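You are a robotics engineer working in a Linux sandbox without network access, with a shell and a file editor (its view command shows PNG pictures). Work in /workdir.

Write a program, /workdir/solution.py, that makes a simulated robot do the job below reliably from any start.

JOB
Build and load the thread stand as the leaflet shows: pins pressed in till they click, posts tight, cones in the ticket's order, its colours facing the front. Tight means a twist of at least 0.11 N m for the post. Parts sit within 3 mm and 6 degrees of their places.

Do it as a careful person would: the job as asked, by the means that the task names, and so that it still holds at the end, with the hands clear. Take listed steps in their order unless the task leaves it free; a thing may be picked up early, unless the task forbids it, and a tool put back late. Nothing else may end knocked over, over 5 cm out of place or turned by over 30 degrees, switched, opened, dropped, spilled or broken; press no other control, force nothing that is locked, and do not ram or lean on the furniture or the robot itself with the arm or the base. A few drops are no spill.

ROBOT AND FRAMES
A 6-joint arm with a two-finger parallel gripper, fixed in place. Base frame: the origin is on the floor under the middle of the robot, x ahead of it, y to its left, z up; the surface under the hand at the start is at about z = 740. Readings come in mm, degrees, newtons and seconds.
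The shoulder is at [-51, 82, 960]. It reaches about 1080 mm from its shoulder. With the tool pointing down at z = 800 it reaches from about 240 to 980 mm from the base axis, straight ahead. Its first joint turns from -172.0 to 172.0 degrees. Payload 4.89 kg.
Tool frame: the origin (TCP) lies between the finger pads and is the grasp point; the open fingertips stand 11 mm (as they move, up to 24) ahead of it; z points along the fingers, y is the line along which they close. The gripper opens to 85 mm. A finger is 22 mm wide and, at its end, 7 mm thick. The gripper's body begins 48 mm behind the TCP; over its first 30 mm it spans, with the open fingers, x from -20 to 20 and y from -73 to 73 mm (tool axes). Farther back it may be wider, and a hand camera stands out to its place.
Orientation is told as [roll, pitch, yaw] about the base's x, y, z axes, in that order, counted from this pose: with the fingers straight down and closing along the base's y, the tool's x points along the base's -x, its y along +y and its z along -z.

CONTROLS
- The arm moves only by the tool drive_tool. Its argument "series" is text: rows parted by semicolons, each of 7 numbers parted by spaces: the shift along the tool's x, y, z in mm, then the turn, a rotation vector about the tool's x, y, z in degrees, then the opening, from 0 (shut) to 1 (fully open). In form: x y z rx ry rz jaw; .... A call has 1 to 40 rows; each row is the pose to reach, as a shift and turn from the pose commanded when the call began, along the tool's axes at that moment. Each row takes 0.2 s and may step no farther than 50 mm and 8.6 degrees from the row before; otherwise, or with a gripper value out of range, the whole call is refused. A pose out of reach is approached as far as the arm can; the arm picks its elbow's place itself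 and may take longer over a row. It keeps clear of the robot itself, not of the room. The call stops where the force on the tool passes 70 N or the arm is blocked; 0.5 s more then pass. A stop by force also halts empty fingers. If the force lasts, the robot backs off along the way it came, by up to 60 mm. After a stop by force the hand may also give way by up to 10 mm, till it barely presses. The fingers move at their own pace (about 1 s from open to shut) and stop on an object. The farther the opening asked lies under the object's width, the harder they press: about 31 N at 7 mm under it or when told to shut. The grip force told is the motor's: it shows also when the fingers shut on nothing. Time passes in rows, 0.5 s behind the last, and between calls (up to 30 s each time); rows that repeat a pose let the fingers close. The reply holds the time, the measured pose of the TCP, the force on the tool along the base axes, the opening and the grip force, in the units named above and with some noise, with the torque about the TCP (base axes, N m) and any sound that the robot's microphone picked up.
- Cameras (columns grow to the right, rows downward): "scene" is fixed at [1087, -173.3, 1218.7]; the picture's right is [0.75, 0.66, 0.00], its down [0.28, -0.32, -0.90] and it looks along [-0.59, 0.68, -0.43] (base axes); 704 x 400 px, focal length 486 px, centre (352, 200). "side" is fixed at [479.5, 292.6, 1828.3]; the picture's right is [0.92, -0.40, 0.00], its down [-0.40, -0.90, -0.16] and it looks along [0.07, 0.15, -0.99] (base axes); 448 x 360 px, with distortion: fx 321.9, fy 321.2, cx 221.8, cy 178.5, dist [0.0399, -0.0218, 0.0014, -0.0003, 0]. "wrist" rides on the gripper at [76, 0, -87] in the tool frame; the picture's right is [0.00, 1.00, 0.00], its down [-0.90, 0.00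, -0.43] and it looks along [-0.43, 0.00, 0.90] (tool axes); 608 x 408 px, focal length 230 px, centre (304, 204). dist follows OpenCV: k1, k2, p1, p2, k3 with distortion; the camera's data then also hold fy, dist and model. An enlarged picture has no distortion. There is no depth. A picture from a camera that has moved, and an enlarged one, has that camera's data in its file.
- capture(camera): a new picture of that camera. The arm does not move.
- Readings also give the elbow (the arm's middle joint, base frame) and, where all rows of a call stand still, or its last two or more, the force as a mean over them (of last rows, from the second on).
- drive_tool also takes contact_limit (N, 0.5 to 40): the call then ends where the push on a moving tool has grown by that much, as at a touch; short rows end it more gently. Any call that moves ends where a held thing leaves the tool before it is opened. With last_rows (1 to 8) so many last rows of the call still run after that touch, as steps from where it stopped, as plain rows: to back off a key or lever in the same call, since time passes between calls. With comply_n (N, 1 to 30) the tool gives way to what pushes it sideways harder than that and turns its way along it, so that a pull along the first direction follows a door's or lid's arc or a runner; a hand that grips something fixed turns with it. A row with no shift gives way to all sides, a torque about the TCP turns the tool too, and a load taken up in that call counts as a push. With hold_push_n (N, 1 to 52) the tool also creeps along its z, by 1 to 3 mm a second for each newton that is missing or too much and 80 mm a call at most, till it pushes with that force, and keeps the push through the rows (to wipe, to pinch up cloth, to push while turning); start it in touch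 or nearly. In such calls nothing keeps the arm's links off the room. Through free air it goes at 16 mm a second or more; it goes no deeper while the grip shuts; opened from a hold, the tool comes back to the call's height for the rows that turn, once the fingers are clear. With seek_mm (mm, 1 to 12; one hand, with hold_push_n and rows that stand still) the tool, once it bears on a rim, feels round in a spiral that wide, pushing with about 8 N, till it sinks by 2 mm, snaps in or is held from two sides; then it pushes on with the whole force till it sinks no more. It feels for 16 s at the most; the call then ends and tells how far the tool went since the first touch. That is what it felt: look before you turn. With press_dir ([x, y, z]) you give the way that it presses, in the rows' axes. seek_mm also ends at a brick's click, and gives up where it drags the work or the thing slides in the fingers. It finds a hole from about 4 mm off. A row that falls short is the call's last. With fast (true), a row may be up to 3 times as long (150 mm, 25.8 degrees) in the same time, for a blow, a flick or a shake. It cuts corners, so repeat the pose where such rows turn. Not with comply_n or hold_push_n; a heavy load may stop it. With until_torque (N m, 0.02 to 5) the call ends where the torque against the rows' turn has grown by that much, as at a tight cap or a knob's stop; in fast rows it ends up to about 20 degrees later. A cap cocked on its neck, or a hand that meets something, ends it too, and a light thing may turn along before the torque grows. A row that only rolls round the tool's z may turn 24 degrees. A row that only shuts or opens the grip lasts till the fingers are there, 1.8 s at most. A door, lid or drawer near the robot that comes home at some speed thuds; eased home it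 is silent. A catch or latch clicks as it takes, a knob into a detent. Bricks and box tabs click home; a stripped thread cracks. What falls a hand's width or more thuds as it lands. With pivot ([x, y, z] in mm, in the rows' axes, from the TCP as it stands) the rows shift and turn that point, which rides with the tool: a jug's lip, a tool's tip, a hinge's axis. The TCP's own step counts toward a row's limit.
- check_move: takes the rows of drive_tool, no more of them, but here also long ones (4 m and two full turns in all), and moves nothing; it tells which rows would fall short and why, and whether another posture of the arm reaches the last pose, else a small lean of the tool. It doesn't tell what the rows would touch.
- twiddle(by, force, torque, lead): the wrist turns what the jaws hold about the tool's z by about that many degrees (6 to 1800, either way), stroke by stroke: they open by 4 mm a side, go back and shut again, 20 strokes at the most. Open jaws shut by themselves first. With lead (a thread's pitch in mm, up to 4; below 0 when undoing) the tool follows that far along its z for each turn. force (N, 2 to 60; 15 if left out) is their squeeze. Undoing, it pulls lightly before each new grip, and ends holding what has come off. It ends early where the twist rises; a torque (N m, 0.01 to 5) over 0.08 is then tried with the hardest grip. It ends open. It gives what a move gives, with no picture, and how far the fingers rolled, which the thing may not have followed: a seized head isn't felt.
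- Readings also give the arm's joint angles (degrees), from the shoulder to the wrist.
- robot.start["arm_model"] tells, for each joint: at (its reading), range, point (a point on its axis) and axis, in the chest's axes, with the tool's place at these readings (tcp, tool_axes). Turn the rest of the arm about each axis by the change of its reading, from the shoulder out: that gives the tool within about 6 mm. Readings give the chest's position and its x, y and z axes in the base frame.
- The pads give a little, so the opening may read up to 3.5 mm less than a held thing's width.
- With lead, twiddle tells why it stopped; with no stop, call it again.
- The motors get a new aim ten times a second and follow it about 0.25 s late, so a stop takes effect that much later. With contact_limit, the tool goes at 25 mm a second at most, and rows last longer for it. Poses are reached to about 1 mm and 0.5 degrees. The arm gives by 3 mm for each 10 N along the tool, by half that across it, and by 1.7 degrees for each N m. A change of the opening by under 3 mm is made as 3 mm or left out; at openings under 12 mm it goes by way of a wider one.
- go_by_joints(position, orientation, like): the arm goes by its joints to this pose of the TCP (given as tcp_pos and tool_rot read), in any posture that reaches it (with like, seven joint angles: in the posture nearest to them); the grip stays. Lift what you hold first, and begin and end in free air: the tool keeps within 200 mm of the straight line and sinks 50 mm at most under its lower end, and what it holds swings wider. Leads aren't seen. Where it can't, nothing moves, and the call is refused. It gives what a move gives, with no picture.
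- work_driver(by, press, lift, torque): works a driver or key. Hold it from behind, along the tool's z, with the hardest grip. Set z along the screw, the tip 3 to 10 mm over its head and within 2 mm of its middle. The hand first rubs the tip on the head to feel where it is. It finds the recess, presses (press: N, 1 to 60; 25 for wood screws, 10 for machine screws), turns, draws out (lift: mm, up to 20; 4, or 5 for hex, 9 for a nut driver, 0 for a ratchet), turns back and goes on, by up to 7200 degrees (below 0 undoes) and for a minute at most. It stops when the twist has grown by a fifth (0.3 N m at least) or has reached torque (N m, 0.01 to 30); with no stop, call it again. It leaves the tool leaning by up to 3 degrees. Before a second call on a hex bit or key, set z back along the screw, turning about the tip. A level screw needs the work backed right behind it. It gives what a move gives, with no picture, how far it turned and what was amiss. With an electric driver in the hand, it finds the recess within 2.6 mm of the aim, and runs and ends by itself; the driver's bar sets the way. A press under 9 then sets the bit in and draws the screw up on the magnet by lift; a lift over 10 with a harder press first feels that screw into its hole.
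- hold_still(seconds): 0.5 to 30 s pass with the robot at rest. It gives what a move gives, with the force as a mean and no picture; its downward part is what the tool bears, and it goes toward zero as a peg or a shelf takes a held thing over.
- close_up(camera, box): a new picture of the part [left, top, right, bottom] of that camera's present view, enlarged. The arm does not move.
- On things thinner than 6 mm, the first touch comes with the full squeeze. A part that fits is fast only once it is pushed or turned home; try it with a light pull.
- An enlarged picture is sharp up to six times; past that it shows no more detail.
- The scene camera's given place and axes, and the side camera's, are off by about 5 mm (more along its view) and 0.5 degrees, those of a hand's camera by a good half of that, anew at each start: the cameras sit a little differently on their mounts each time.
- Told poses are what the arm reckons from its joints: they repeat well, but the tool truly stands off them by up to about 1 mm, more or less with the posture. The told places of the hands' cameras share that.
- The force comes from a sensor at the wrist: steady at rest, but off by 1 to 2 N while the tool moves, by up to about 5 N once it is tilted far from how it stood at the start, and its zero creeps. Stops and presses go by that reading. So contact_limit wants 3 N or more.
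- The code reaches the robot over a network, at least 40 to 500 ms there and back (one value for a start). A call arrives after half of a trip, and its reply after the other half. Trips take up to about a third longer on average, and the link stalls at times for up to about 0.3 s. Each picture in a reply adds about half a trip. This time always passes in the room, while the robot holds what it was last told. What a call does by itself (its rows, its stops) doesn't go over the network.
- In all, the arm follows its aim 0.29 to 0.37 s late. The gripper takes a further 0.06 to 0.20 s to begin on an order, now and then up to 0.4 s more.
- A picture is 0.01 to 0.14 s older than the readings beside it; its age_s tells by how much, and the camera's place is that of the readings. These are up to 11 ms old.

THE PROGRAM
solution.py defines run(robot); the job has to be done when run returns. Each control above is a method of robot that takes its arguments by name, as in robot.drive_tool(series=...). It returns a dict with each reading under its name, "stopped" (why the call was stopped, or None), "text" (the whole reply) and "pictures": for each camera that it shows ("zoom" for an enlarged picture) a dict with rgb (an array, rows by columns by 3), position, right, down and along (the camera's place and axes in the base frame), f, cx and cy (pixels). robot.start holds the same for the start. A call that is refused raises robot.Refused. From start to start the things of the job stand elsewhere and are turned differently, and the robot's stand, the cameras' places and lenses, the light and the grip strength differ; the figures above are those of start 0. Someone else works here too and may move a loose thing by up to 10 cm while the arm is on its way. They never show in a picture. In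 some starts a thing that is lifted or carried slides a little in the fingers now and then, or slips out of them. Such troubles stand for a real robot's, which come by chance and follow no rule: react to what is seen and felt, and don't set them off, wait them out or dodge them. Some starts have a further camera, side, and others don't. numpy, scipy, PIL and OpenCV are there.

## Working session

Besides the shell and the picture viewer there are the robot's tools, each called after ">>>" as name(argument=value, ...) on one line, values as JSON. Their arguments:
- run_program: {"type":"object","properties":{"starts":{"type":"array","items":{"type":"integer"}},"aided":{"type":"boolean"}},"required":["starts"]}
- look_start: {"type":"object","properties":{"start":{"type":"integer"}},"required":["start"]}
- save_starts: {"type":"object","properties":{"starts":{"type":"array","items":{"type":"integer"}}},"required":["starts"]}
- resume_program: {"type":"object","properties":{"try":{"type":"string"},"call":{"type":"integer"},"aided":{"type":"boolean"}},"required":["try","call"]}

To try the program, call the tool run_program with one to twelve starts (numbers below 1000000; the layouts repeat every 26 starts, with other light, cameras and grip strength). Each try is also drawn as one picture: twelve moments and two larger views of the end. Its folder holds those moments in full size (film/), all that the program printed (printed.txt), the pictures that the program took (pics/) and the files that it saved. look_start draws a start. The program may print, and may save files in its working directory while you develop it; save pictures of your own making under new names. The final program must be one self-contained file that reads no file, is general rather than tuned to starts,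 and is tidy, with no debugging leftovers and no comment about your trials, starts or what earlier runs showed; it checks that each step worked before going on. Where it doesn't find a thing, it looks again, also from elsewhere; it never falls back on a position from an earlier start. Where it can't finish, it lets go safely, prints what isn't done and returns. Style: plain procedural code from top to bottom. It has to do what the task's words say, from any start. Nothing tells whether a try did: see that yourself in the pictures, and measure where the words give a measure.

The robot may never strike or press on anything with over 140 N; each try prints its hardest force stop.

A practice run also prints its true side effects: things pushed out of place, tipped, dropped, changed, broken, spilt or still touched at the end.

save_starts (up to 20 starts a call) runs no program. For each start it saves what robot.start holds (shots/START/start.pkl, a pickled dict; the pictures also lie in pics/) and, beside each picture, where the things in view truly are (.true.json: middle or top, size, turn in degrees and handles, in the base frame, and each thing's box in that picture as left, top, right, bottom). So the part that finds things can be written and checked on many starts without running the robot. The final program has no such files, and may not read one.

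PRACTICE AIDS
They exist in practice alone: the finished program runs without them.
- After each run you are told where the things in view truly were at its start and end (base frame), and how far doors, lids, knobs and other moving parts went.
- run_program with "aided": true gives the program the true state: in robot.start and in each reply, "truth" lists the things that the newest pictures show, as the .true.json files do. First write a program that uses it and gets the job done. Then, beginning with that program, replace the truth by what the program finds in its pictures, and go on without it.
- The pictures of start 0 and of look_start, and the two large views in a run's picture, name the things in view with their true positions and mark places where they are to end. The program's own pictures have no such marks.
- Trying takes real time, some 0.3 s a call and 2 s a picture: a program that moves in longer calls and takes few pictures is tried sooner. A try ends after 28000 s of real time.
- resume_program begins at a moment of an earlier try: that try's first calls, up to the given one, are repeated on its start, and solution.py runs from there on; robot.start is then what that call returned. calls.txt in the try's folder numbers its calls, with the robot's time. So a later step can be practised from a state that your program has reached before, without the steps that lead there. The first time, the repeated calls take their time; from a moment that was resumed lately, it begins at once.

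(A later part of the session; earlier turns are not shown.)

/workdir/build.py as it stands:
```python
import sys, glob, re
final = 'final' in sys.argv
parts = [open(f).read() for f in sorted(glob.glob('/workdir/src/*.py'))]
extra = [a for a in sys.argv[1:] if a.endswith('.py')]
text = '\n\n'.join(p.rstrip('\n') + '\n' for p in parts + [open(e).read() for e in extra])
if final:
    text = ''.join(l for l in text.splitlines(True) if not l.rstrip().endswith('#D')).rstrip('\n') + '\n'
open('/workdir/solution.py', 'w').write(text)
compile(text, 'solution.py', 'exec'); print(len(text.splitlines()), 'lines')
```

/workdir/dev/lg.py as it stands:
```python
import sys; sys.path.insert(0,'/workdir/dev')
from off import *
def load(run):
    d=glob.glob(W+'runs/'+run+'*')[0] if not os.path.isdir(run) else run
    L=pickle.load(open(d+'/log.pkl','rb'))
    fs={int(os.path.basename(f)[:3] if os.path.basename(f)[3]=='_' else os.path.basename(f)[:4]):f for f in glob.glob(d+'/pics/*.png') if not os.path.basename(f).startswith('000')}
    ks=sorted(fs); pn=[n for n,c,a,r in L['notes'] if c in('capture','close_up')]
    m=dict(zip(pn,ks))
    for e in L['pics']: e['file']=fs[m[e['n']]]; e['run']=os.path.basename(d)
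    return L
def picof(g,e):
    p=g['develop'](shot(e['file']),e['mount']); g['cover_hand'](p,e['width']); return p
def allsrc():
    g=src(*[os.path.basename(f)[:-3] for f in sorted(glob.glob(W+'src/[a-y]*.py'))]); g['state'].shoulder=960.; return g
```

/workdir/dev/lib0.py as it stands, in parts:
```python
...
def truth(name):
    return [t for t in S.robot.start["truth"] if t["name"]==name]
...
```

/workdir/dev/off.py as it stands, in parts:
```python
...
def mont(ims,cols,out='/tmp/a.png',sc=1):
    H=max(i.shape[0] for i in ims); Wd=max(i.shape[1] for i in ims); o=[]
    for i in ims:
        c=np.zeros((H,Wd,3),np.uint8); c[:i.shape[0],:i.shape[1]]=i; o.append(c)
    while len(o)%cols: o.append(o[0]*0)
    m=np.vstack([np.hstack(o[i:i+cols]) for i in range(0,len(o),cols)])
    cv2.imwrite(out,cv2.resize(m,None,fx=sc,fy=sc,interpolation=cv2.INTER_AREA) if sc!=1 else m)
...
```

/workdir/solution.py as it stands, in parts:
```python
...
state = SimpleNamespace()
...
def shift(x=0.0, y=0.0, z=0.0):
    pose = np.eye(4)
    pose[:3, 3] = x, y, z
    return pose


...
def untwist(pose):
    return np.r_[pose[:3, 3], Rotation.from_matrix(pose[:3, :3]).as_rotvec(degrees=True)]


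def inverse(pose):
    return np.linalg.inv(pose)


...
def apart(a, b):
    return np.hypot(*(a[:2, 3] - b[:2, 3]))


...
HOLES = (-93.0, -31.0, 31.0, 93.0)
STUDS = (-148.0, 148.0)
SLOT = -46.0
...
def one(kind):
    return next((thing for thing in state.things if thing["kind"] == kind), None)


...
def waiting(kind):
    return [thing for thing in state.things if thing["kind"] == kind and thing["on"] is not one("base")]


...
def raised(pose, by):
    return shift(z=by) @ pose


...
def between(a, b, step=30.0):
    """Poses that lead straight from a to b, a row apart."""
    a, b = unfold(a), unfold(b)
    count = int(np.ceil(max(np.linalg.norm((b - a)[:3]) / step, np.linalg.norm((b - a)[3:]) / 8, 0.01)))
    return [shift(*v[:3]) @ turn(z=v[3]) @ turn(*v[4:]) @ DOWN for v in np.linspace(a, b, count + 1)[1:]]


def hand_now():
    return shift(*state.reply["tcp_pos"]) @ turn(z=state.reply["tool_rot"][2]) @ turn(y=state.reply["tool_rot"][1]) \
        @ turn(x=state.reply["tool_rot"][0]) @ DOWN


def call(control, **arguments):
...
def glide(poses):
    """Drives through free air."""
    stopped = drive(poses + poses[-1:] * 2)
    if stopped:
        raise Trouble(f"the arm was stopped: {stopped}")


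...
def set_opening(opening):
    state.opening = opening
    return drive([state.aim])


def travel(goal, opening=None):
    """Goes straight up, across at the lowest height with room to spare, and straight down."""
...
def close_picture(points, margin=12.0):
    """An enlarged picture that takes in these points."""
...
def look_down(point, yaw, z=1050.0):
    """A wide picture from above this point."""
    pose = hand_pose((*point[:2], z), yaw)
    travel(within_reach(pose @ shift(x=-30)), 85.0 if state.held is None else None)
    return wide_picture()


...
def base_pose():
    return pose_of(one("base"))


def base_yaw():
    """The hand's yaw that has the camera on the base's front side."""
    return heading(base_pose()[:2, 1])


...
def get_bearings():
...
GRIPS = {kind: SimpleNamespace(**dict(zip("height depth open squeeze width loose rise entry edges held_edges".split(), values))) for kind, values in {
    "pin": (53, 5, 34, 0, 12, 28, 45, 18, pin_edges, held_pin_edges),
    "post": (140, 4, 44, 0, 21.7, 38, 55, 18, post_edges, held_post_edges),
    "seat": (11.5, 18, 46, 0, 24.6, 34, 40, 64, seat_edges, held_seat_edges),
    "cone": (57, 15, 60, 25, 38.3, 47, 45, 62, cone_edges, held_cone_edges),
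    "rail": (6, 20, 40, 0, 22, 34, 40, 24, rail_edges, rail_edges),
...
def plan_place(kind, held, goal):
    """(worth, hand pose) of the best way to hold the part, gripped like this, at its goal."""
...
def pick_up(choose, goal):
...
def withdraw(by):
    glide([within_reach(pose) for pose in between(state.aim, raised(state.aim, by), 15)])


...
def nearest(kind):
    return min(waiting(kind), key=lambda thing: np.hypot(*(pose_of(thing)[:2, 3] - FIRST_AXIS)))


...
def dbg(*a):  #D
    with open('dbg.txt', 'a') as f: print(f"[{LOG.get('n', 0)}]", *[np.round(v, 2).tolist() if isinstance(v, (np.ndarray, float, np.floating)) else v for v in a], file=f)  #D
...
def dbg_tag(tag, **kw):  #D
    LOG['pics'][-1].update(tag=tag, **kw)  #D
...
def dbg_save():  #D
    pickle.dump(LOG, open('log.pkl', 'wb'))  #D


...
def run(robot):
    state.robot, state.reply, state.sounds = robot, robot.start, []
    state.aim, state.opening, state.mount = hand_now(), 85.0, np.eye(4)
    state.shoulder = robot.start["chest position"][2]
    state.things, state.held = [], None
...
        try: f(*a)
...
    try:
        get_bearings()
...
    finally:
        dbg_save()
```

View /tmp/a.png

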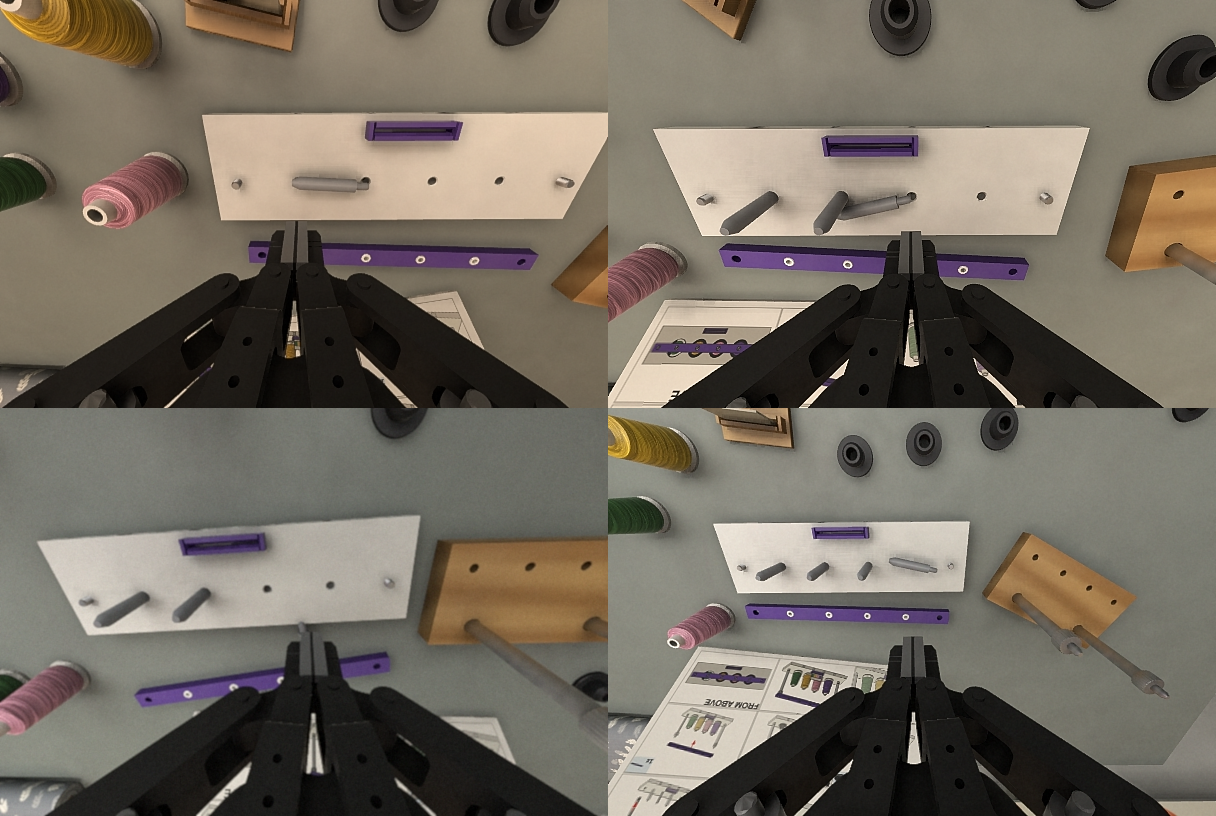

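```bash
cd /workdir && mkdir -p dev/x && cat > dev/x/dropdata.py <<'E'
import random
class Fell(Exception): pass
_drive = drive
FORCE = dict(at=None)
def drive(poses, **options):
    if state.held is not None and FORCE['at'] is not None and not options:
        if FORCE['at'] < len(poses):
            k = FORCE['at']; FORCE['at'] = None
            ps = poses[:k + 3][:40]
            rows = [np.r_[untwist(inverse(state.aim) @ p), (state.opening if i < k else min(85, GRIPS[state.held['kind']].width + 25)) / 85] for i, p in enumerate(ps)]
            call("drive_tool", series="; ".join(" ".join(f"{v:.3f}" for v in row) for row in rows))
            state.aim = hand_now()
            raise Fell()
        FORCE['at'] -= len(poses)
    return _drive(poses, **options)

def drop(choose, goal):
    try:
        pick_up(choose, base_pose() @ goal)
        kind = state.held['kind']
        home = plan_place(kind, state.held["pose"], base_pose() @ goal)[1] if kind != 'ticket' else base_pose() @ goal @ inverse(state.held['pose'])
        top = raised(home, GRIPS[kind].entry + 20 * (kind == 'ticket'))
        if kind == 'ticket': top = shift(*-40 * base_pose()[:3, 1]) @ top
        n = len(between(state.aim, top))
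        FORCE['at'] = random.randint(0, n + 5)
        try:
            travel(top)
            FORCE['at'] = 0; glide([state.aim])
        except Fell:
            pass
        state.held = None
        where = hand_now()[:3, 3]
        dbg('dropped', kind, where)
        state.opening = 85.0
        withdraw(20)
        for du, dv, tw in ((0, -40, 0), (-110, 10, -50), (110, 10, 50)):
            look_down(where + base_pose()[:3, :3] @ (du, dv, 0), base_yaw() + tw, 1020)
            dbg_tag('wide', kind=kind, where=where)
            close_picture(np.r_[where[:2], 750.], 130)
            dbg_tag('zoom', kind=kind, where=where)
    except Trouble as t:
        dbg('trouble', t); FORCE['at'] = None
        state.held = None; state.opening = 85.0; state.aim = hand_now(); withdraw(60)

def run(robot):
    state.robot, state.reply, state.sounds = robot, robot.start, []
    state.aim, state.opening, state.mount = hand_now(), 85.0, np.eye(4)
    state.shoulder = robot.start["chest position"][2]
    state.things, state.held = [], None
    random.seed(int(robot.start['tcp_pos'][0] * 10))
    def safe(f, *a):
        try: f(*a)
        except Trouble as t:
            dbg('trouble', t); state.held = None; state.opening = 60.0; state.aim = hand_now(); set_opening(60); withdraw(80)
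    try:
        get_bearings()
        for x in HOLES[::-1][:2]: safe(press_pin, x)
        for x in HOLES[::-1][2:]: drop(lambda: nearest('pin'), shift(x, 0, -12))
        for x in STUDS[::-1]: drop(lambda: nearest('post'), shift(x, 0, 5))
        for x in HOLES[1:]: drop(lambda: min((t for t in waiting('seat') if t.get('match', 0) > .85), key=lambda t: random.random(), default=nearest('seat')), shift(x))
        for x in HOLES[1:]: drop(lambda: nearest('cone'), shift(x, 0, 5))
        drop(lambda: one('rail'), shift(z=149))
        drop(lambda: one('ticket'), shift(0, SLOT, 0))
    finally:
        dbg_save()
E
python3 - <<'E'
import re
p='/workdir/dev/x/dropdata.py'; s=open(p).read()
s=s.replace("""        for x in HOLES[1:]: drop(lambda: min((t for t in waiting('seat') if t.get('match', 0) > .85), key=lambda t: random.random(), default=nearest('seat')), shift(x))
        for x in HOLES[1:]: drop(lambda: nearest('cone'), shift(x, 0, 5))""","""        for kind in ('seat', 'cone'):
            for x, t in zip(HOLES[1:], list(waiting(kind))):
                drop(lambda: min(waiting(kind), key=lambda o: apart(o['pose'], t['pose'])), shift(x, 0, 5))""")
open(p,'w').write(s)
E
cp solution.py /tmp/sol_015.py; python3 build.py dev/x/dropdata.py
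```

```text
1246 lines
```

>>> run_program(starts=[26,27,28,29,30,31,32,33], aided=true)

```text
start 26: the program ran to its end; ended at 579 s after 349 calls; force stops 0; side effects: none; picture: runs/016_start26/film.png
truly, at the start (base frame, mm): cone seat middle [364.0, 647.0, 751.0], turned -101.0 degrees; embroidery cone middle [834.0, 222.0, 783.0], turned 48.0 degrees; cone seat middle [190.0, 746.0, 751.0], turned -74.0 degrees; embroidery cone middle [825.0, 421.0, 783.0], turned -34.0 degrees; cone seat middle [436.0, 476.0, 751.0], turned 117.0 degrees; embroidery cone middle [713.0, 293.0, 783.0], turned -99.0 degrees; cone seat middle [310.0, 705.0, 751.0], turned 165.0 degrees; embroidery cone middle [893.0, 315.0, 783.0], turned -93.0 degrees; guide rail middle [706.0, 602.0, 746.0], turned -52.0 degrees; colour ticket middle [527.0, 311.0, 772.0], turned -66.0 degrees; spool pin middle [337.0, 861.0, 788.0], turned -64.0 degrees; spool pin middle [359.0, 816.0, 788.0], turned -64.0 degrees; spool pin middle [381.0, 771.0, 788.0], turned -64.0 degrees; spool pin middle [402.0, 726.0, 788.0], turned -64.0 degrees; post middle [398.0, 874.0, 826.0], turned -64.0 degrees; post middle [450.0, 766.0, 826.0], turned -64.0 degrees
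truly, at the end (base frame, mm): cone seat middle [525.0, 553.0, 781.0], turned -84.0 degrees; embroidery cone middle [832.0, 224.0, 783.0], turned 48.0 degrees; cone seat middle [190.0, 745.0, 751.0], turned -81.0 degrees; embroidery cone middle [825.0, 421.0, 783.0], turned -34.0 degrees; cone seat middle [436.0, 476.0, 751.0], turned 117.0 degrees; embroidery cone middle [712.0, 291.0, 783.0], turned -101.0 degrees; cone seat middle [514.0, 584.0, 771.0], turned -163.0 degrees; embroidery cone middle [897.0, 313.0, 783.0], turned -95.0 degrees; guide rail middle [690.0, 594.0, 746.0], turned -52.0 degrees; colour ticket middle [515.0, 441.0, 741.0], turned 135.0 degrees; spool pin middle [423.0, 649.0, 746.0], turned 48.0 degrees; spool pin middle [359.0, 816.0, 788.0], turned -72.0 degrees; spool pin middle [616.0, 501.0, 783.0], turned -140.0 degrees; spool pin middle [660.0, 457.0, 783.0], turned -110.0 degrees; post middle [462.0, 759.0, 773.0], turned 34.0 degrees; post middle [735.0, 417.0, 766.0], turned -153.0 degrees

start 27: the program ran to its end; ended at 582 s after 366 calls; force stops 0; side effects: none; picture: runs/016_start27/film.png
truly, at the start (base frame, mm): cone seat middle [134.0, 588.0, 751.0], turned -89.0 degrees; embroidery cone middle [688.0, -53.0, 783.0], turned -4.0 degrees; cone seat middle [391.0, 239.0, 751.0], turned -24.0 degrees; embroidery cone middle [774.0, 194.0, 783.0], turned 29.0 degrees; cone seat middle [190.0, 444.0, 751.0], turned -118.0 degrees; embroidery cone middle [694.0, 159.0, 783.0], turned -59.0 degrees; cone seat middle [389.0, 356.0, 751.0], turned 35.0 degrees; embroidery cone middle [825.0, 91.0, 783.0], turned -80.0 degrees; guide rail middle [646.0, 408.0, 746.0], turned -44.0 degrees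; colour ticket middle [495.0, 214.0, 772.0], turned -19.0 degrees; spool pin middle [252.0, 629.0, 788.0], turned -54.0 degrees; spool pin middle [281.0, 588.0, 788.0], turned -54.0 degrees; spool pin middle [310.0, 548.0, 788.0], turned -54.0 degrees; spool pin middle [340.0, 507.0, 788.0], turned -54.0 degrees; post middle [309.0, 652.0, 826.0], turned -54.0 degrees; post middle [380.0, 554.0, 826.0], turned -54.0 degrees
truly, at the end (base frame, mm): cone seat middle [204.0, 547.0, 751.0], turned -83.0 degrees; embroidery cone middle [701.0, 17.0, 783.0], turned -12.0 degrees; cone seat middle [380.0, 246.0, 751.0], turned -25.0 degrees; embroidery cone middle [629.0, 282.0, 803.0], turned 28.0 degrees; cone seat middle [190.0, 444.0, 751.0], turned -118.0 degrees; embroidery cone middle [694.0, 159.0, 783.0], turned -59.0 degrees; cone seat middle [547.0, 343.0, 776.0], turned -6.0 degrees; embroidery cone middle [662.0, 338.0, 760.0], turned 32.0 degrees; guide rail middle [600.0, 369.0, 785.0], turned 88.0 degrees; colour ticket middle [499.0, 264.0, 768.0], turned 65.0 degrees; spool pin middle [429.0, 496.0, 746.0], turned -89.0 degrees; spool pin middle [532.0, 373.0, 766.0], turned -28.0 degrees; spool pin middle [580.0, 324.0, 783.0], turned -69.0 degrees; spool pin middle [625.0, 281.0, 783.0], turned -8.0 degrees; post middle [382.0, 548.0, 773.0], turned 35.0 degrees; post middle [571.0, 361.0, 775.0], turned 80.0 degrees

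start 28: the program ran to its end; ended at 738 s after 363 calls; force stops 0; side effects: none; picture: runs/016_start28/film.png
truly, at the start (base frame, mm): cone seat middle [380.0, 414.0, 751.0], turned 171.0 degrees; embroidery cone middle [707.0, 145.0, 783.0], turned 139.0 degrees; cone seat middle [433.0, 347.0, 751.0], turned 77.0 degrees; embroidery cone middle [682.0, 292.0, 783.0], turned 122.0 degrees; cone seat middle [204.0, 672.0, 751.0], turned 169.0 degrees; embroidery cone middle [598.0, 214.0, 783.0], turned -73.0 degrees; cone seat middle [303.0, 578.0, 751.0], turned -134.0 degrees; embroidery cone middle [777.0, 198.0, 783.0], turned -78.0 degrees; guide rail middle [582.0, 530.0, 746.0], turned -47.0 degrees; colour ticket middle [524.0, 267.0, 772.0], turned -56.0 degrees; spool pin middle [307.0, 826.0, 788.0], turned -59.0 degrees; spool pin middle [333.0, 784.0, 788.0], turned -59.0 degrees; spool pin middle [358.0, 741.0, 788.0], turned -59.0 degrees; spool pin middle [384.0, 698.0, 788.0], turned -59.0 degrees; post middle [366.0, 844.0, 826.0], turned -59.0 degrees; post middle [428.0, 741.0, 826.0], turned -59.0 degrees
truly, at the end (base frame, mm): cone seat middle [393.0, 427.0, 751.0], turned 166.0 degrees; embroidery cone middle [724.0, 137.0, 783.0], turned 141.0 degrees; cone seat middle [434.0, 346.0, 751.0], turned 80.0 degrees; embroidery cone middle [682.0, 292.0, 783.0], turned 122.0 degrees; cone seat middle [204.0, 672.0, 751.0], turned 169.0 degrees; embroidery cone middle [476.0, 564.0, 780.0], turned 172.0 degrees; cone seat middle [436.0, 523.0, 771.0], turned -157.0 degrees; embroidery cone middle [722.0, 252.0, 783.0], turned -80.0 degrees; guide rail middle [519.0, 471.0, 778.0], turned -95.0 degrees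; colour ticket middle [556.0, 218.0, 753.0], turned 179.0 degrees; spool pin middle [458.0, 634.0, 746.0], turned -136.0 degrees; spool pin middle [518.0, 542.0, 766.0], turned -168.0 degrees; spool pin middle [561.0, 432.0, 783.0], turned -80.0 degrees; spool pin middle [601.0, 384.0, 783.0], turned -20.0 degrees; post middle [448.0, 570.0, 848.0], turned -57.0 degrees; post middle [667.0, 528.0, 749.0], turned 78.0 degrees

start 29: the program ran to its end; ended at 561 s after 359 calls; force stops 0; side effects: none; picture: runs/016_start29/film.png
truly, at the start (base frame, mm): cone seat middle [355.0, 552.0, 751.0], turned 26.0 degrees; embroidery cone middle [765.0, 105.0, 783.0], turned -65.0 degrees; cone seat middle [251.0, 551.0, 751.0], turned 164.0 degrees; embroidery cone middle [826.0, 338.0, 783.0], turned -24.0 degrees; cone seat middle [485.0, 377.0, 751.0], turned 148.0 degrees; embroidery cone middle [739.0, 207.0, 783.0], turned -32.0 degrees; cone seat middle [369.0, 454.0, 751.0], turned 155.0 degrees; embroidery cone middle [845.0, 250.0, 783.0], turned -30.0 degrees; guide rail middle [658.0, 507.0, 746.0], turned -49.0 degrees; colour ticket middle [564.0, 259.0, 772.0], turned -83.0 degrees; spool pin middle [288.0, 725.0, 788.0], turned -37.0 degrees; spool pin middle [328.0, 695.0, 788.0], turned -37.0 degrees; spool pin middle [367.0, 665.0, 788.0], turned -37.0 degrees; spool pin middle [407.0, 634.0, 788.0], turned -37.0 degrees; post middle [336.0, 764.0, 826.0], turned -37.0 degrees; post middle [432.0, 691.0, 826.0], turned -37.0 degrees
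truly, at the end (base frame, mm): cone seat middle [355.0, 552.0, 751.0], turned 28.0 degrees; embroidery cone middle [769.0, 103.0, 783.0], turned -63.0 degrees; cone seat middle [251.0, 551.0, 751.0], turned 164.0 degrees; embroidery cone middle [831.0, 337.0, 783.0], turned -30.0 degrees; cone seat middle [469.0, 373.0, 751.0], turned 151.0 degrees; embroidery cone middle [624.0, 392.0, 803.0], turned -36.0 degrees; cone seat middle [457.0, 425.0, 751.0], turned 127.0 degrees; embroidery cone middle [790.0, 355.0, 760.0], turned -71.0 degrees; guide rail middle [631.0, 496.0, 761.0], turned -60.0 degrees; colour ticket middle [563.0, 259.0, 772.0], turned -82.0 degrees; spool pin middle [432.0, 591.0, 746.0], turned 125.0 degrees; spool pin middle [433.0, 551.0, 746.0], turned 119.0 degrees; spool pin middle [616.0, 431.0, 783.0], turned 23.0 degrees; spool pin middle [659.0, 387.0, 783.0], turned -6.0 degrees; post middle [336.0, 764.0, 826.0], turned -28.0 degrees; post middle [506.0, 592.0, 768.0], turned 38.0 degrees

start 30: the program ran to its end; ended at 594 s after 365 calls; force stops 0; side effects: none; picture: runs/016_start30/film.png
truly, at the start (base frame, mm): cone seat middle [308.0, 589.0, 751.0], turned 105.0 degrees; embroidery cone middle [782.0, 149.0, 783.0], turned 56.0 degrees; cone seat middle [442.0, 907.0, 751.0], turned 57.0 degrees; embroidery cone middle [876.0, 393.0, 783.0], turned -26.0 degrees; cone seat middle [324.0, 847.0, 751.0], turned 72.0 degrees; embroidery cone middle [687.0, 217.0, 783.0], turned 25.0 degrees; cone seat middle [425.0, 496.0, 751.0], turned -112.0 degrees; embroidery cone middle [939.0, 342.0, 783.0], turned -72.0 degrees; guide rail middle [718.0, 578.0, 746.0], turned -38.0 degrees;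 colour ticket middle [514.0, 354.0, 772.0], turned -53.0 degrees; spool pin middle [362.0, 748.0, 788.0], turned -47.0 degrees; spool pin middle [396.0, 712.0, 788.0], turned -47.0 degrees; spool pin middle [430.0, 675.0, 788.0], turned -47.0 degrees; spool pin middle [464.0, 638.0, 788.0], turned -47.0 degrees; post middle [417.0, 778.0, 826.0], turned -47.0 degrees; post middle [498.0, 690.0, 826.0], turned -47.0 degrees
truly, at the end (base frame, mm): cone seat middle [308.0, 589.0, 751.0], turned 105.0 degrees; embroidery cone middle [598.0, 519.0, 803.0], turned 54.0 degrees; cone seat middle [557.0, 742.0, 751.0], turned 61.0 degrees; embroidery cone middle [872.0, 397.0, 783.0], turned -30.0 degrees; cone seat middle [359.0, 821.0, 751.0], turned 74.0 degrees; embroidery cone middle [687.0, 217.0, 783.0], turned 25.0 degrees; cone seat middle [429.0, 483.0, 751.0], turned -112.0 degrees; embroidery cone middle [804.0, 399.0, 783.0], turned -80.0 degrees; guide rail middle [696.0, 554.0, 751.0], turned -36.0 degrees; colour ticket middle [564.0, 435.0, 751.0], turned 144.0 degrees; spool pin middle [564.0, 553.0, 793.0], turned -86.0 degrees; spool pin middle [462.0, 667.0, 772.0], turned -116.0 degrees; spool pin middle [651.0, 466.0, 783.0], turned -77.0 degrees; spool pin middle [695.0, 422.0, 783.0], turned -18.0 degrees; post middle [525.0, 593.0, 848.0], turned -50.0 degrees; post middle [671.0, 318.0, 761.0], turned 0.0 degrees

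start 31: the program ran to its end; ended at 737 s after 374 calls; force stops 0; side effects: none; picture: runs/016_start31/film.png
truly, at the start (base frame, mm): cone seat middle [181.0, 588.0, 751.0], turned 87.0 degrees; embroidery cone middle [616.0, 102.0, 783.0], turned -63.0 degrees; cone seat middle [446.0, 791.0, 751.0], turned -121.0 degrees; embroidery cone middle [790.0, 233.0, 783.0], turned 155.0 degrees; cone seat middle [543.0, 623.0, 751.0], turned -151.0 degrees; embroidery cone middle [722.0, 187.0, 783.0], turned -33.0 degrees; cone seat middle [237.0, 481.0, 751.0], turned -58.0 degrees; embroidery cone middle [895.0, 202.0, 783.0], turned -66.0 degrees; guide rail middle [735.0, 439.0, 746.0], turned 137.0 degrees; colour ticket middle [576.0, 198.0, 772.0], turned -45.0 degrees; spool pin middle [306.0, 695.0, 788.0], turned -45.0 degrees; spool pin middle [341.0, 659.0, 788.0], turned -45.0 degrees; spool pin middle [376.0, 624.0, 788.0], turned -45.0 degrees; spool pin middle [412.0, 588.0, 788.0], turned -45.0 degrees; post middle [359.0, 726.0, 826.0], turned -45.0 degrees; post middle [443.0, 641.0, 826.0], turned -45.0 degrees
truly, at the end (base frame, mm): cone seat middle [181.0, 588.0, 751.0], turned 87.0 degrees; embroidery cone middle [579.0, 230.0, 765.0], turned -51.0 degrees; cone seat middle [469.0, 718.0, 751.0], turned -135.0 degrees; embroidery cone middle [790.0, 233.0, 783.0], turned 155.0 degrees; cone seat middle [603.0, 406.0, 771.0], turned -115.0 degrees; embroidery cone middle [670.0, 283.0, 803.0], turned -18.0 degrees; cone seat middle [237.0, 483.0, 751.0], turned -53.0 degrees; embroidery cone middle [742.0, 381.0, 760.0], turned -43.0 degrees; guide rail middle [787.0, 487.0, 746.0], turned 135.0 degrees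; colour ticket middle [562.0, 189.0, 772.0], turned -27.0 degrees; spool pin middle [551.0, 425.0, 766.0], turned -135.0 degrees; spool pin middle [469.0, 528.0, 757.0], turned -11.0 degrees; spool pin middle [617.0, 361.0, 783.0], turned -75.0 degrees; spool pin middle [660.0, 316.0, 783.0], turned -15.0 degrees; post middle [424.0, 598.0, 773.0], turned 16.0 degrees; post middle [444.0, 641.0, 826.0], turned -44.0 degrees

start 32: the program ran to its end; ended at 755 s after 366 calls; force stops 0; side effects: none; picture: runs/016_start32/film.png
truly, at the start (base frame, mm): cone seat middle [225.0, 572.0, 751.0], turned 79.0 degrees; embroidery cone middle [731.0, -22.0, 783.0], turned -51.0 degrees; cone seat middle [481.0, 312.0, 751.0], turned -177.0 degrees; embroidery cone middle [828.0, 205.0, 783.0], turned 21.0 degrees; cone seat middle [287.0, 488.0, 751.0], turned 78.0 degrees; embroidery cone middle [712.0, 96.0, 783.0], turned 106.0 degrees; cone seat middle [386.0, 417.0, 751.0], turned -162.0 degrees; embroidery cone middle [916.0, 155.0, 783.0], turned -83.0 degrees; guide rail middle [750.0, 388.0, 746.0], turned -41.0 degrees; colour ticket middle [563.0, 250.0, 772.0], turned -48.0 degrees; spool pin middle [367.0, 648.0, 788.0], turned -57.0 degrees; spool pin middle [394.0, 606.0, 788.0], turned -57.0 degrees; spool pin middle [421.0, 564.0, 788.0], turned -57.0 degrees; spool pin middle [449.0, 522.0, 788.0], turned -57.0 degrees; post middle [425.0, 668.0, 826.0], turned -57.0 degrees; post middle [491.0, 567.0, 826.0], turned -57.0 degrees
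truly, at the end (base frame, mm): cone seat middle [553.0, 421.0, 771.0], turned 49.0 degrees; embroidery cone middle [727.0, -19.0, 783.0], turned -55.0 degrees; cone seat middle [485.0, 392.0, 751.0], turned -176.0 degrees; embroidery cone middle [828.0, 205.0, 783.0], turned 21.0 degrees; cone seat middle [499.0, 304.0, 754.0], turned 173.0 degrees; embroidery cone middle [613.0, 172.0, 760.0], turned 132.0 degrees; cone seat middle [386.0, 417.0, 751.0], turned -162.0 degrees; embroidery cone middle [916.0, 155.0, 783.0], turned -78.0 degrees; guide rail middle [758.0, 398.0, 746.0], turned -38.0 degrees; colour ticket middle [604.0, 273.0, 745.0], turned -61.0 degrees; spool pin middle [415.0, 349.0, 746.0], turned -136.0 degrees; spool pin middle [451.0, 502.0, 772.0], turned 101.0 degrees; spool pin middle [673.0, 322.0, 783.0], turned -78.0 degrees; spool pin middle [712.0, 274.0, 783.0], turned -18.0 degrees; post middle [561.0, 461.0, 848.0], turned -56.0 degrees; post middle [810.0, 296.0, 758.0], turned 73.0 degrees

start 33: the program ran to its end; ended at 647 s after 370 calls; force stops 0; side effects: none; picture: runs/016_start33/film.png
truly, at the start (base frame, mm): cone seat middle [200.0, 440.0, 751.0], turned 50.0 degrees; embroidery cone middle [825.0, -58.0, 783.0], turned -50.0 degrees; cone seat middle [518.0, 198.0, 751.0], turned -143.0 degrees; embroidery cone middle [851.0, 177.0, 783.0], turned 22.0 degrees; cone seat middle [375.0, 303.0, 751.0], turned 13.0 degrees; embroidery cone middle [669.0, 37.0, 783.0], turned 51.0 degrees; cone seat middle [450.0, 250.0, 751.0], turned 27.0 degrees; embroidery cone middle [769.0, 40.0, 783.0], turned -21.0 degrees; guide rail middle [695.0, 327.0, 746.0], turned -47.0 degrees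; colour ticket middle [574.0, 95.0, 772.0], turned -51.0 degrees; spool pin middle [388.0, 598.0, 788.0], turned -72.0 degrees; spool pin middle [404.0, 550.0, 788.0], turned -72.0 degrees; spool pin middle [419.0, 502.0, 788.0], turned -72.0 degrees; spool pin middle [434.0, 455.0, 788.0], turned -72.0 degrees; post middle [450.0, 602.0, 826.0], turned -72.0 degrees; post middle [487.0, 487.0, 826.0], turned -72.0 degrees
truly, at the end (base frame, mm): cone seat middle [200.0, 440.0, 751.0], turned 50.0 degrees; embroidery cone middle [658.0, 198.0, 780.0], turned -155.0 degrees; cone seat middle [518.0, 198.0, 751.0], turned -147.0 degrees; embroidery cone middle [771.0, 357.0, 760.0], turned 42.0 degrees; cone seat middle [441.0, 286.0, 754.0], turned 2.0 degrees; embroidery cone middle [669.0, 37.0, 783.0], turned 51.0 degrees; cone seat middle [475.0, 260.0, 751.0], turned 31.0 degrees; embroidery cone middle [746.0, 87.0, 783.0], turned -20.0 degrees; guide rail middle [695.0, 327.0, 746.0], turned -48.0 degrees; colour ticket middle [577.0, 150.0, 774.0], turned -124.0 degrees; spool pin middle [330.0, 699.0, 746.0], turned 29.0 degrees; spool pin middle [552.0, 343.0, 766.0], turned -156.0 degrees; spool pin middle [651.0, 254.0, 783.0], turned -72.0 degrees; spool pin middle [695.0, 210.0, 783.0], turned -102.0 degrees; post middle [525.0, 380.0, 848.0], turned -72.0 degrees; post middle [579.0, 370.0, 842.0], turned -72.0 degrees
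```

```bash
cd /workdir
cat > /tmp/s11.py <<'E'
import sys; sys.path.insert(0,'/workdir/dev')
from lg import *
ims=[]
N={'seat': 'cone seat', 'cone': 'embroidery cone', 'rail': 'guide rail', 'ticket': 'colour ticket', 'pin': 'spool pin', 'post': 'post'}
for s in range(26,34):
    L=load(f'016_start{s}')
    es=[e for e in L['pics'] if e.get('tag')=='zoom' and e['kind']==sys.argv[1]][::3]
    for e in es:
        c=[t for t in e['truth'] if t['name']==N[e['kind']]]
        t=min(c,key=lambda t:np.hypot(*(np.array(t['centre'][:2])-e['where'][:2]))-100*(t['tilt']>5)) if c else None
        im=cv2.imread(e['file']); txt=f"{s}:{e['n']} h{e['where'][2]:.0f} "+(f"d{np.hypot(*(np.array(t['centre'][:2])-e['where'][:2])):.0f} z{t['centre'][2]:.0f} t{t['tilt']} y{t['yaw']}" if t else '')
        cv2.putText(im,txt,(3,24),0,.8,(0,0,255),2); ims.append(im)
mont(ims[:int(sys.argv[2]) if len(sys.argv)>2 else 99],4,sc=.62)
E
python3 /tmp/s11.py pin
```

```text
(no output)
```

View /tmp/a.png

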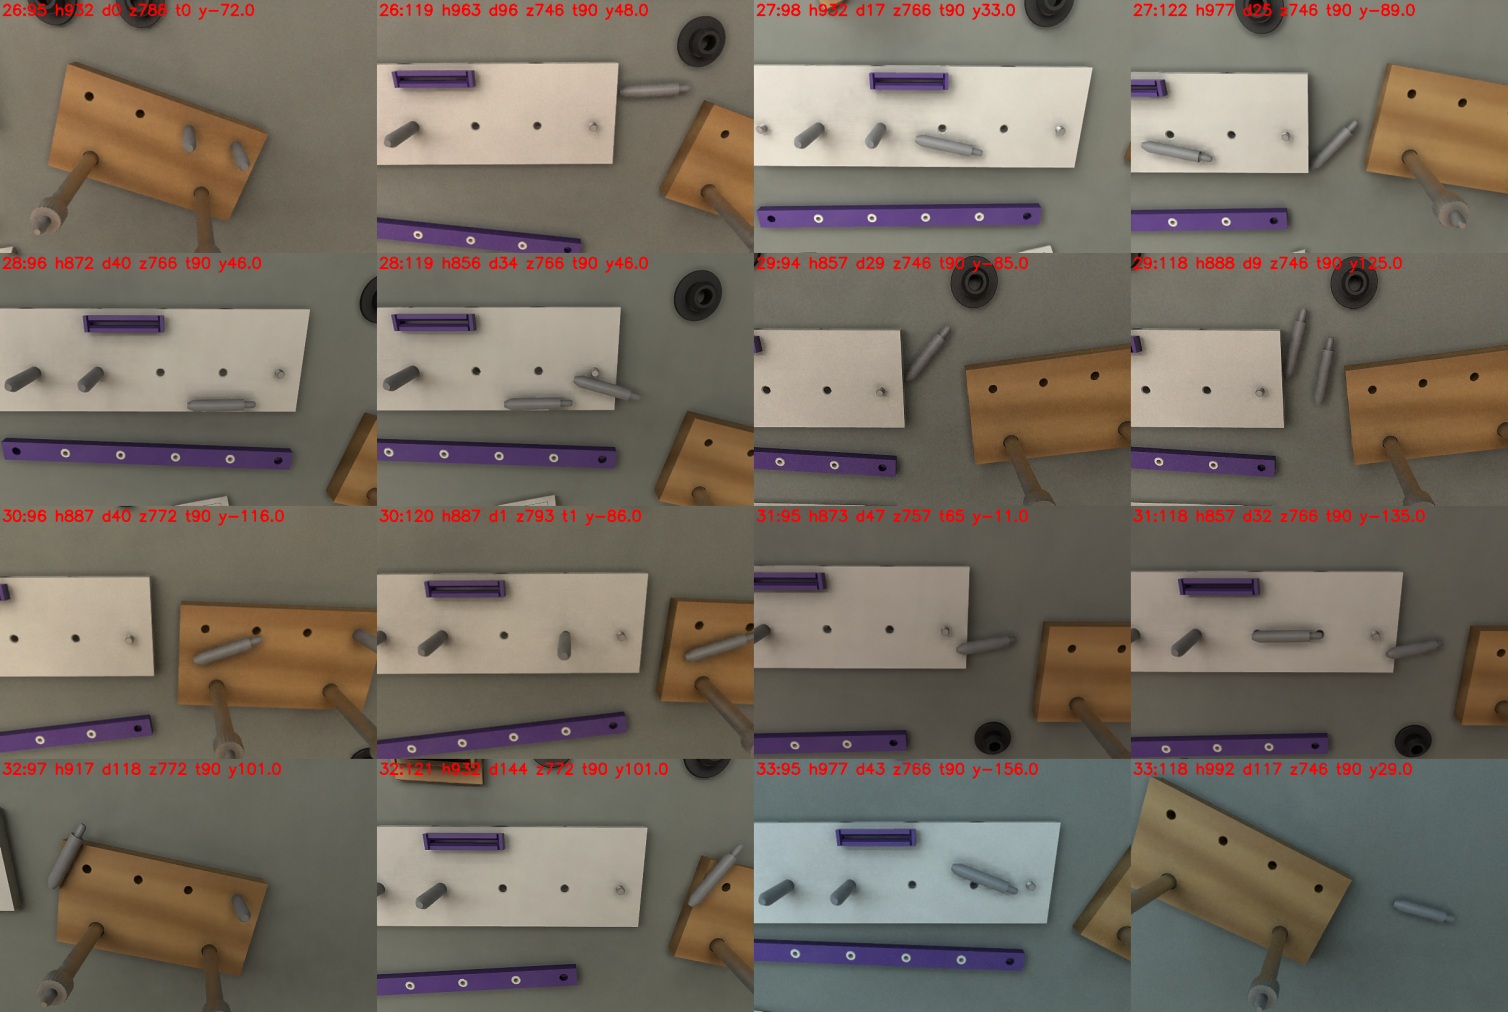

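```bash
cd /workdir && python3 /tmp/s11.py post && cp /tmp/a.png /tmp/b.png && cat > /tmp/s12.py <<'E'
import sys; sys.path.insert(0,'/workdir/dev')
from lg import *
ims=[]
N={'seat': 'cone seat', 'cone': 'embroidery cone', 'rail': 'guide rail', 'ticket': 'colour ticket', 'pin': 'spool pin', 'post': 'post'}
for kind in ('seat','cone','rail','ticket'):
  for s in range(26,34):
    L=load(f'016_start{s}')
    es=[e for e in L['pics'] if e.get('tag')=='zoom' and e['kind']==kind][::3]
    for e in es:
        c=[t for t in e['truth'] if t['name']==N[e['kind']]]
        t=min(c,key=lambda t:np.hypot(*(np.array(t['centre'][:2])-e['where'][:2]))) if c else None
        txt=f"{s}:{e['n']} h{e['where'][2]:.0f} "+(f"d{np.hypot(*(np.array(t['centre'][:2])-e['where'][:2])):.0f} z{t['centre'][2]:.0f} t{t['tilt']}" if t else '')
        print(kind,txt,end=' | ')
        if t is None or t['tilt']>3 or kind in('rail','ticket'):
            im=cv2.imread(e['file']); cv2.putText(im,txt,(3,24),0,.8,(0,0,255),2); ims.append(im)
mont(ims,6,sc=.45)
E
python3 /tmp/s12.py
```

```text
seat 26:190 h858 d69 z771 t0 | seat 26:214 h872 d76 z781 t31 | seat 26:237 h873 d0 z751 t0 | seat 27:193 h858 d12 z789 t22 | seat 27:217 h873 d62 z751 t0 | seat 27:240 h874 d12 z751 t0 | seat 28:191 h858 d80 z771 t0 | seat 28:214 h857 d2 z751 t0 | seat 28:238 h873 d75 z751 t0 | seat 29:188 h859 d1 z751 t0 | seat 29:212 h873 d97 z751 t0 | seat 29:235 h873 d18 z751 t0 | seat 30:193 h856 d51 z751 t0 | seat 30:217 h874 d75 z751 t0 | seat 30:240 h874 d14 z751 t0 | seat 31:189 h859 d60 z751 t0 | seat 31:213 h874 d48 z771 t0 | seat 31:236 h874 d2 z751 t0 | seat 32:194 h857 d76 z771 t0 | seat 32:243 h873 d145 z754 t126 | seat 33:189 h858 d1 z751 t0 | seat 33:212 h873 d26 z751 t0 | seat 33:236 h873 d34 z751 t0 | cone 26:260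 h914 d2 z783 t0 | cone 26:294 h914 d5 z783 t0 | cone 27:264 h928 d63 z807 t14 | cone 27:288 h914 d84 z783 t0 | cone 27:312 h914 d5 z803 t0 | cone 28:262 h915 d93 z780 t95 | cone 28:286 h929 d16 z783 t0 | cone 28:309 h929 d20 z783 t0 | cone 29:259 h914 d68 z803 t0 | cone 29:283 h913 d39 z803 t0 | cone 29:306 h914 d3 z783 t0 | cone 30:264 h913 d13 z803 t0 | cone 30:288 h929 d83 z783 t0 | cone 30:311 h930 d5 z783 t0 | cone 31:260 h928 d120 z767 t85 | cone 31:284 h913 d109 z765 t87 | cone 31:308 h914 d34 z803 t0 | cone 32:267 h914 d118 z760 t95 | cone 32:290 h929 d1 z783 t0 | cone 32:313 h914 d5 z783 t0 | cone 33:260 h928 d13 z780 t95 | cone 33:284 h914 d56 z780 t95 | cone 33:308 h913 d54 z783 t0 | rail 26:318 h960 d65 z746 t0 | rail 27:336 h959 d33 z785 t41 | rail 28:333 h959 d53 z778 t180 | rail 29:330 h959 d16 z761 t17 | rail 30:335 h959 d44 z751 t90 | rail 31:331 h958 d70 z746 t0 | rail 32:336 h959 d13 z746 t0 | rail 33:340 h959 d0 z746 t0 | ticket 26:343 h850 d27 z741 t90 | ticket 27:360 h850 d4 z768 t8 | ticket 28:357 h850 d108 z753 t106 | ticket 29:353 h850 d2 z772 t2 | ticket 30:359 h850 d8 z751 t65 | ticket 32:360 h850 d40 z745 t98 | ticket 33:364 h849 d12 z774 t22 | 
```

View /tmp/b.png

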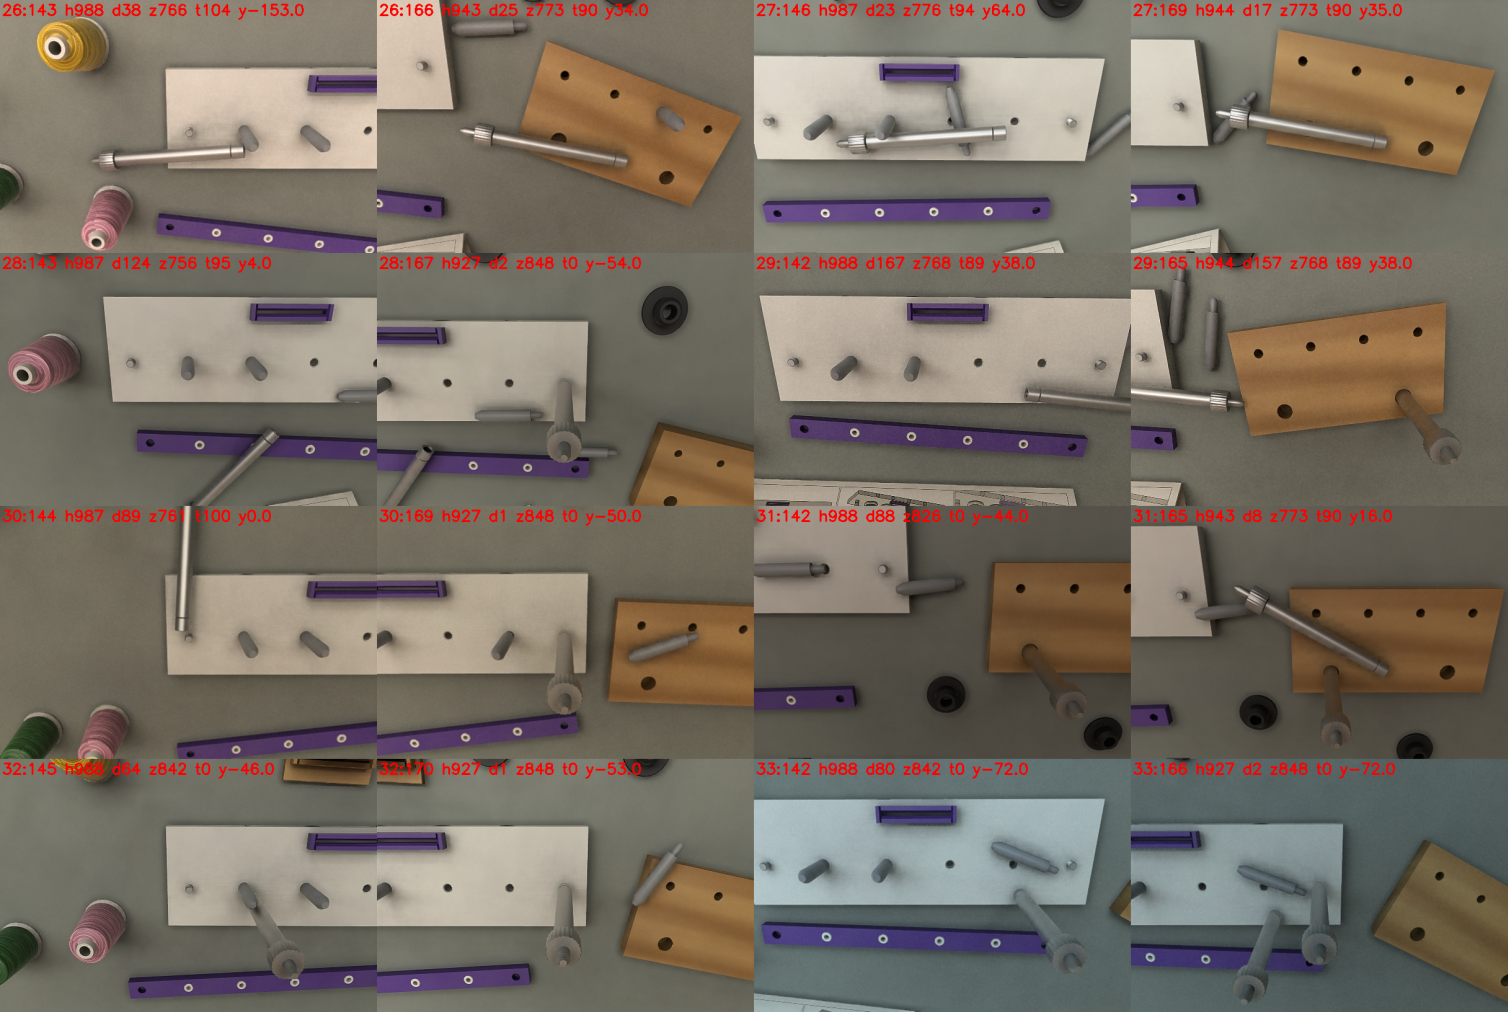

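View /tmp/a.png

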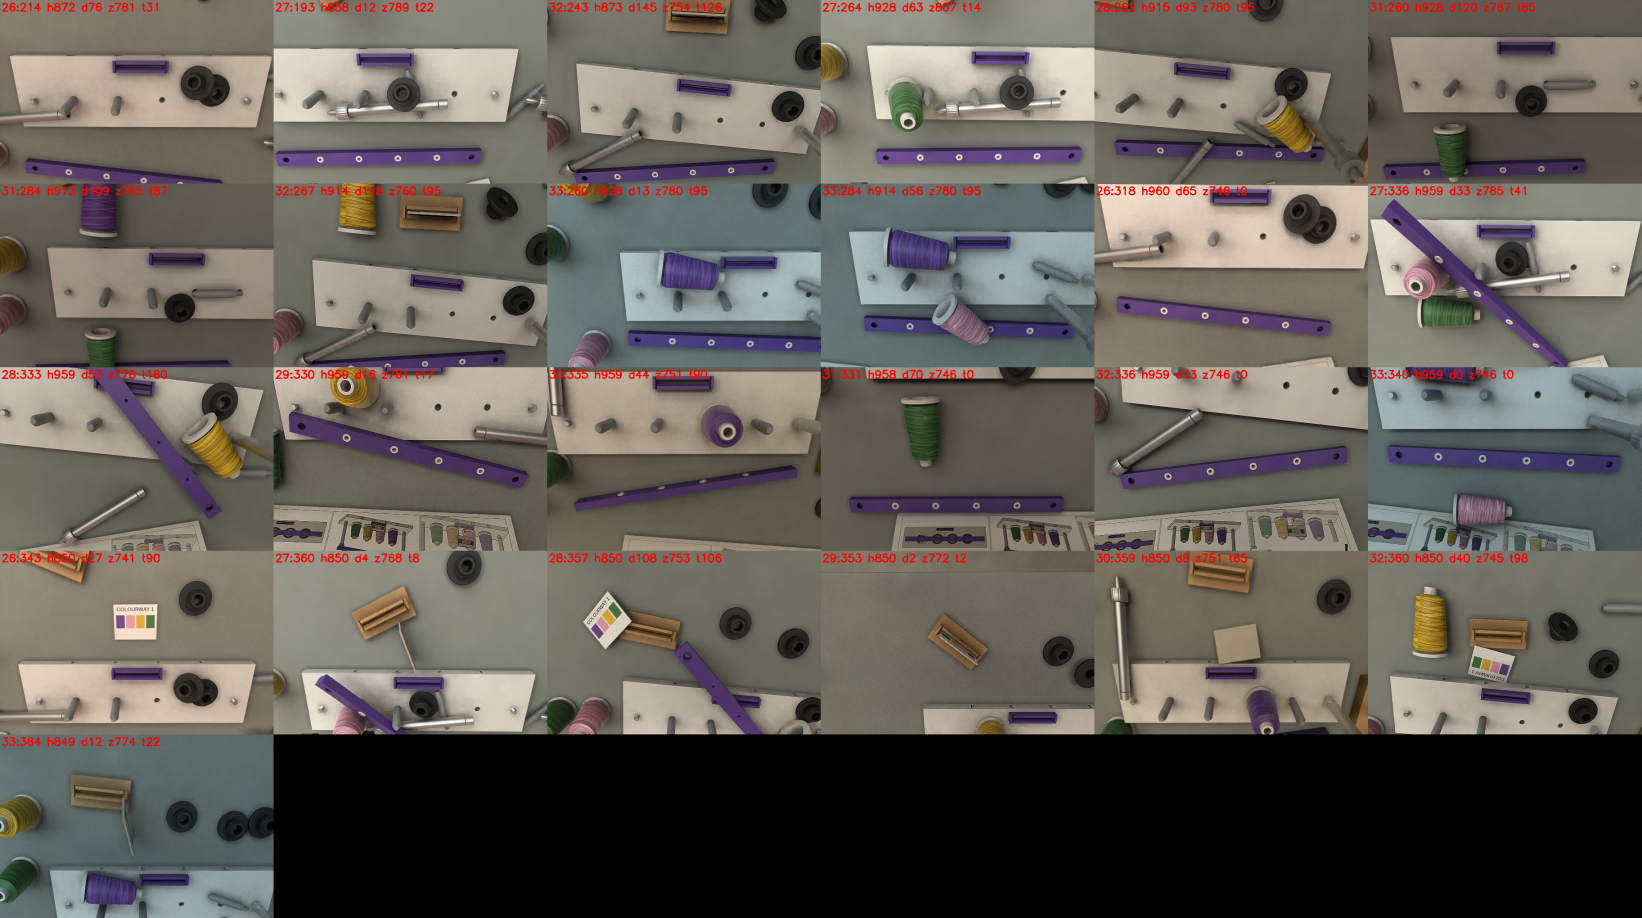

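```bash
cd /workdir && cat > /tmp/s13.py <<'E'
import sys; sys.path.insert(0,'/workdir/dev')
from lg import *
g=allsrc(); ims=[]
for s,n in ((26,119),(27,122),(29,118),(31,95),(33,118),(26,143),(28,143),(32,145)):
    L=load(f'016_start{s}')
    e=[e for e in L['pics'] if e['n']==n][0]; w=[e for e in L['pics'] if e['n']==n-1][0]
    pw=picof(g,w); g['plan_view'](pw,740); p=picof(g,e)
    t=cv2.GaussianBlur(p['log'],(0,0),1.5)-pw['table']
    ch=t[...,2]-t[...,1]; rg=t[...,0]-t[...,1]; lu=t.mean(-1)
    im=np.dstack([ch*800+128]*3); im2=np.dstack([lu*200+128]*3); im3=np.dstack([rg*800+128]*3)
    ims+= [np.clip(i,0,255).astype(np.uint8) for i in (im,im3,im2)]
    print(s,pw['table'].round(2))
mont(ims,6,sc=.45)
E
python3 /tmp/s13.py
```

```text
26 [5.01 4.95 4.83]
27 [4.91 4.9  4.81]
29 [4.79 4.75 4.64]
31 [4.72 4.66 4.56]
33 [4.68 4.79 4.77]
26 [5.05 5.   4.89]
28 [4.97 4.95 4.85]
32 [4.95 4.95 4.86]
```

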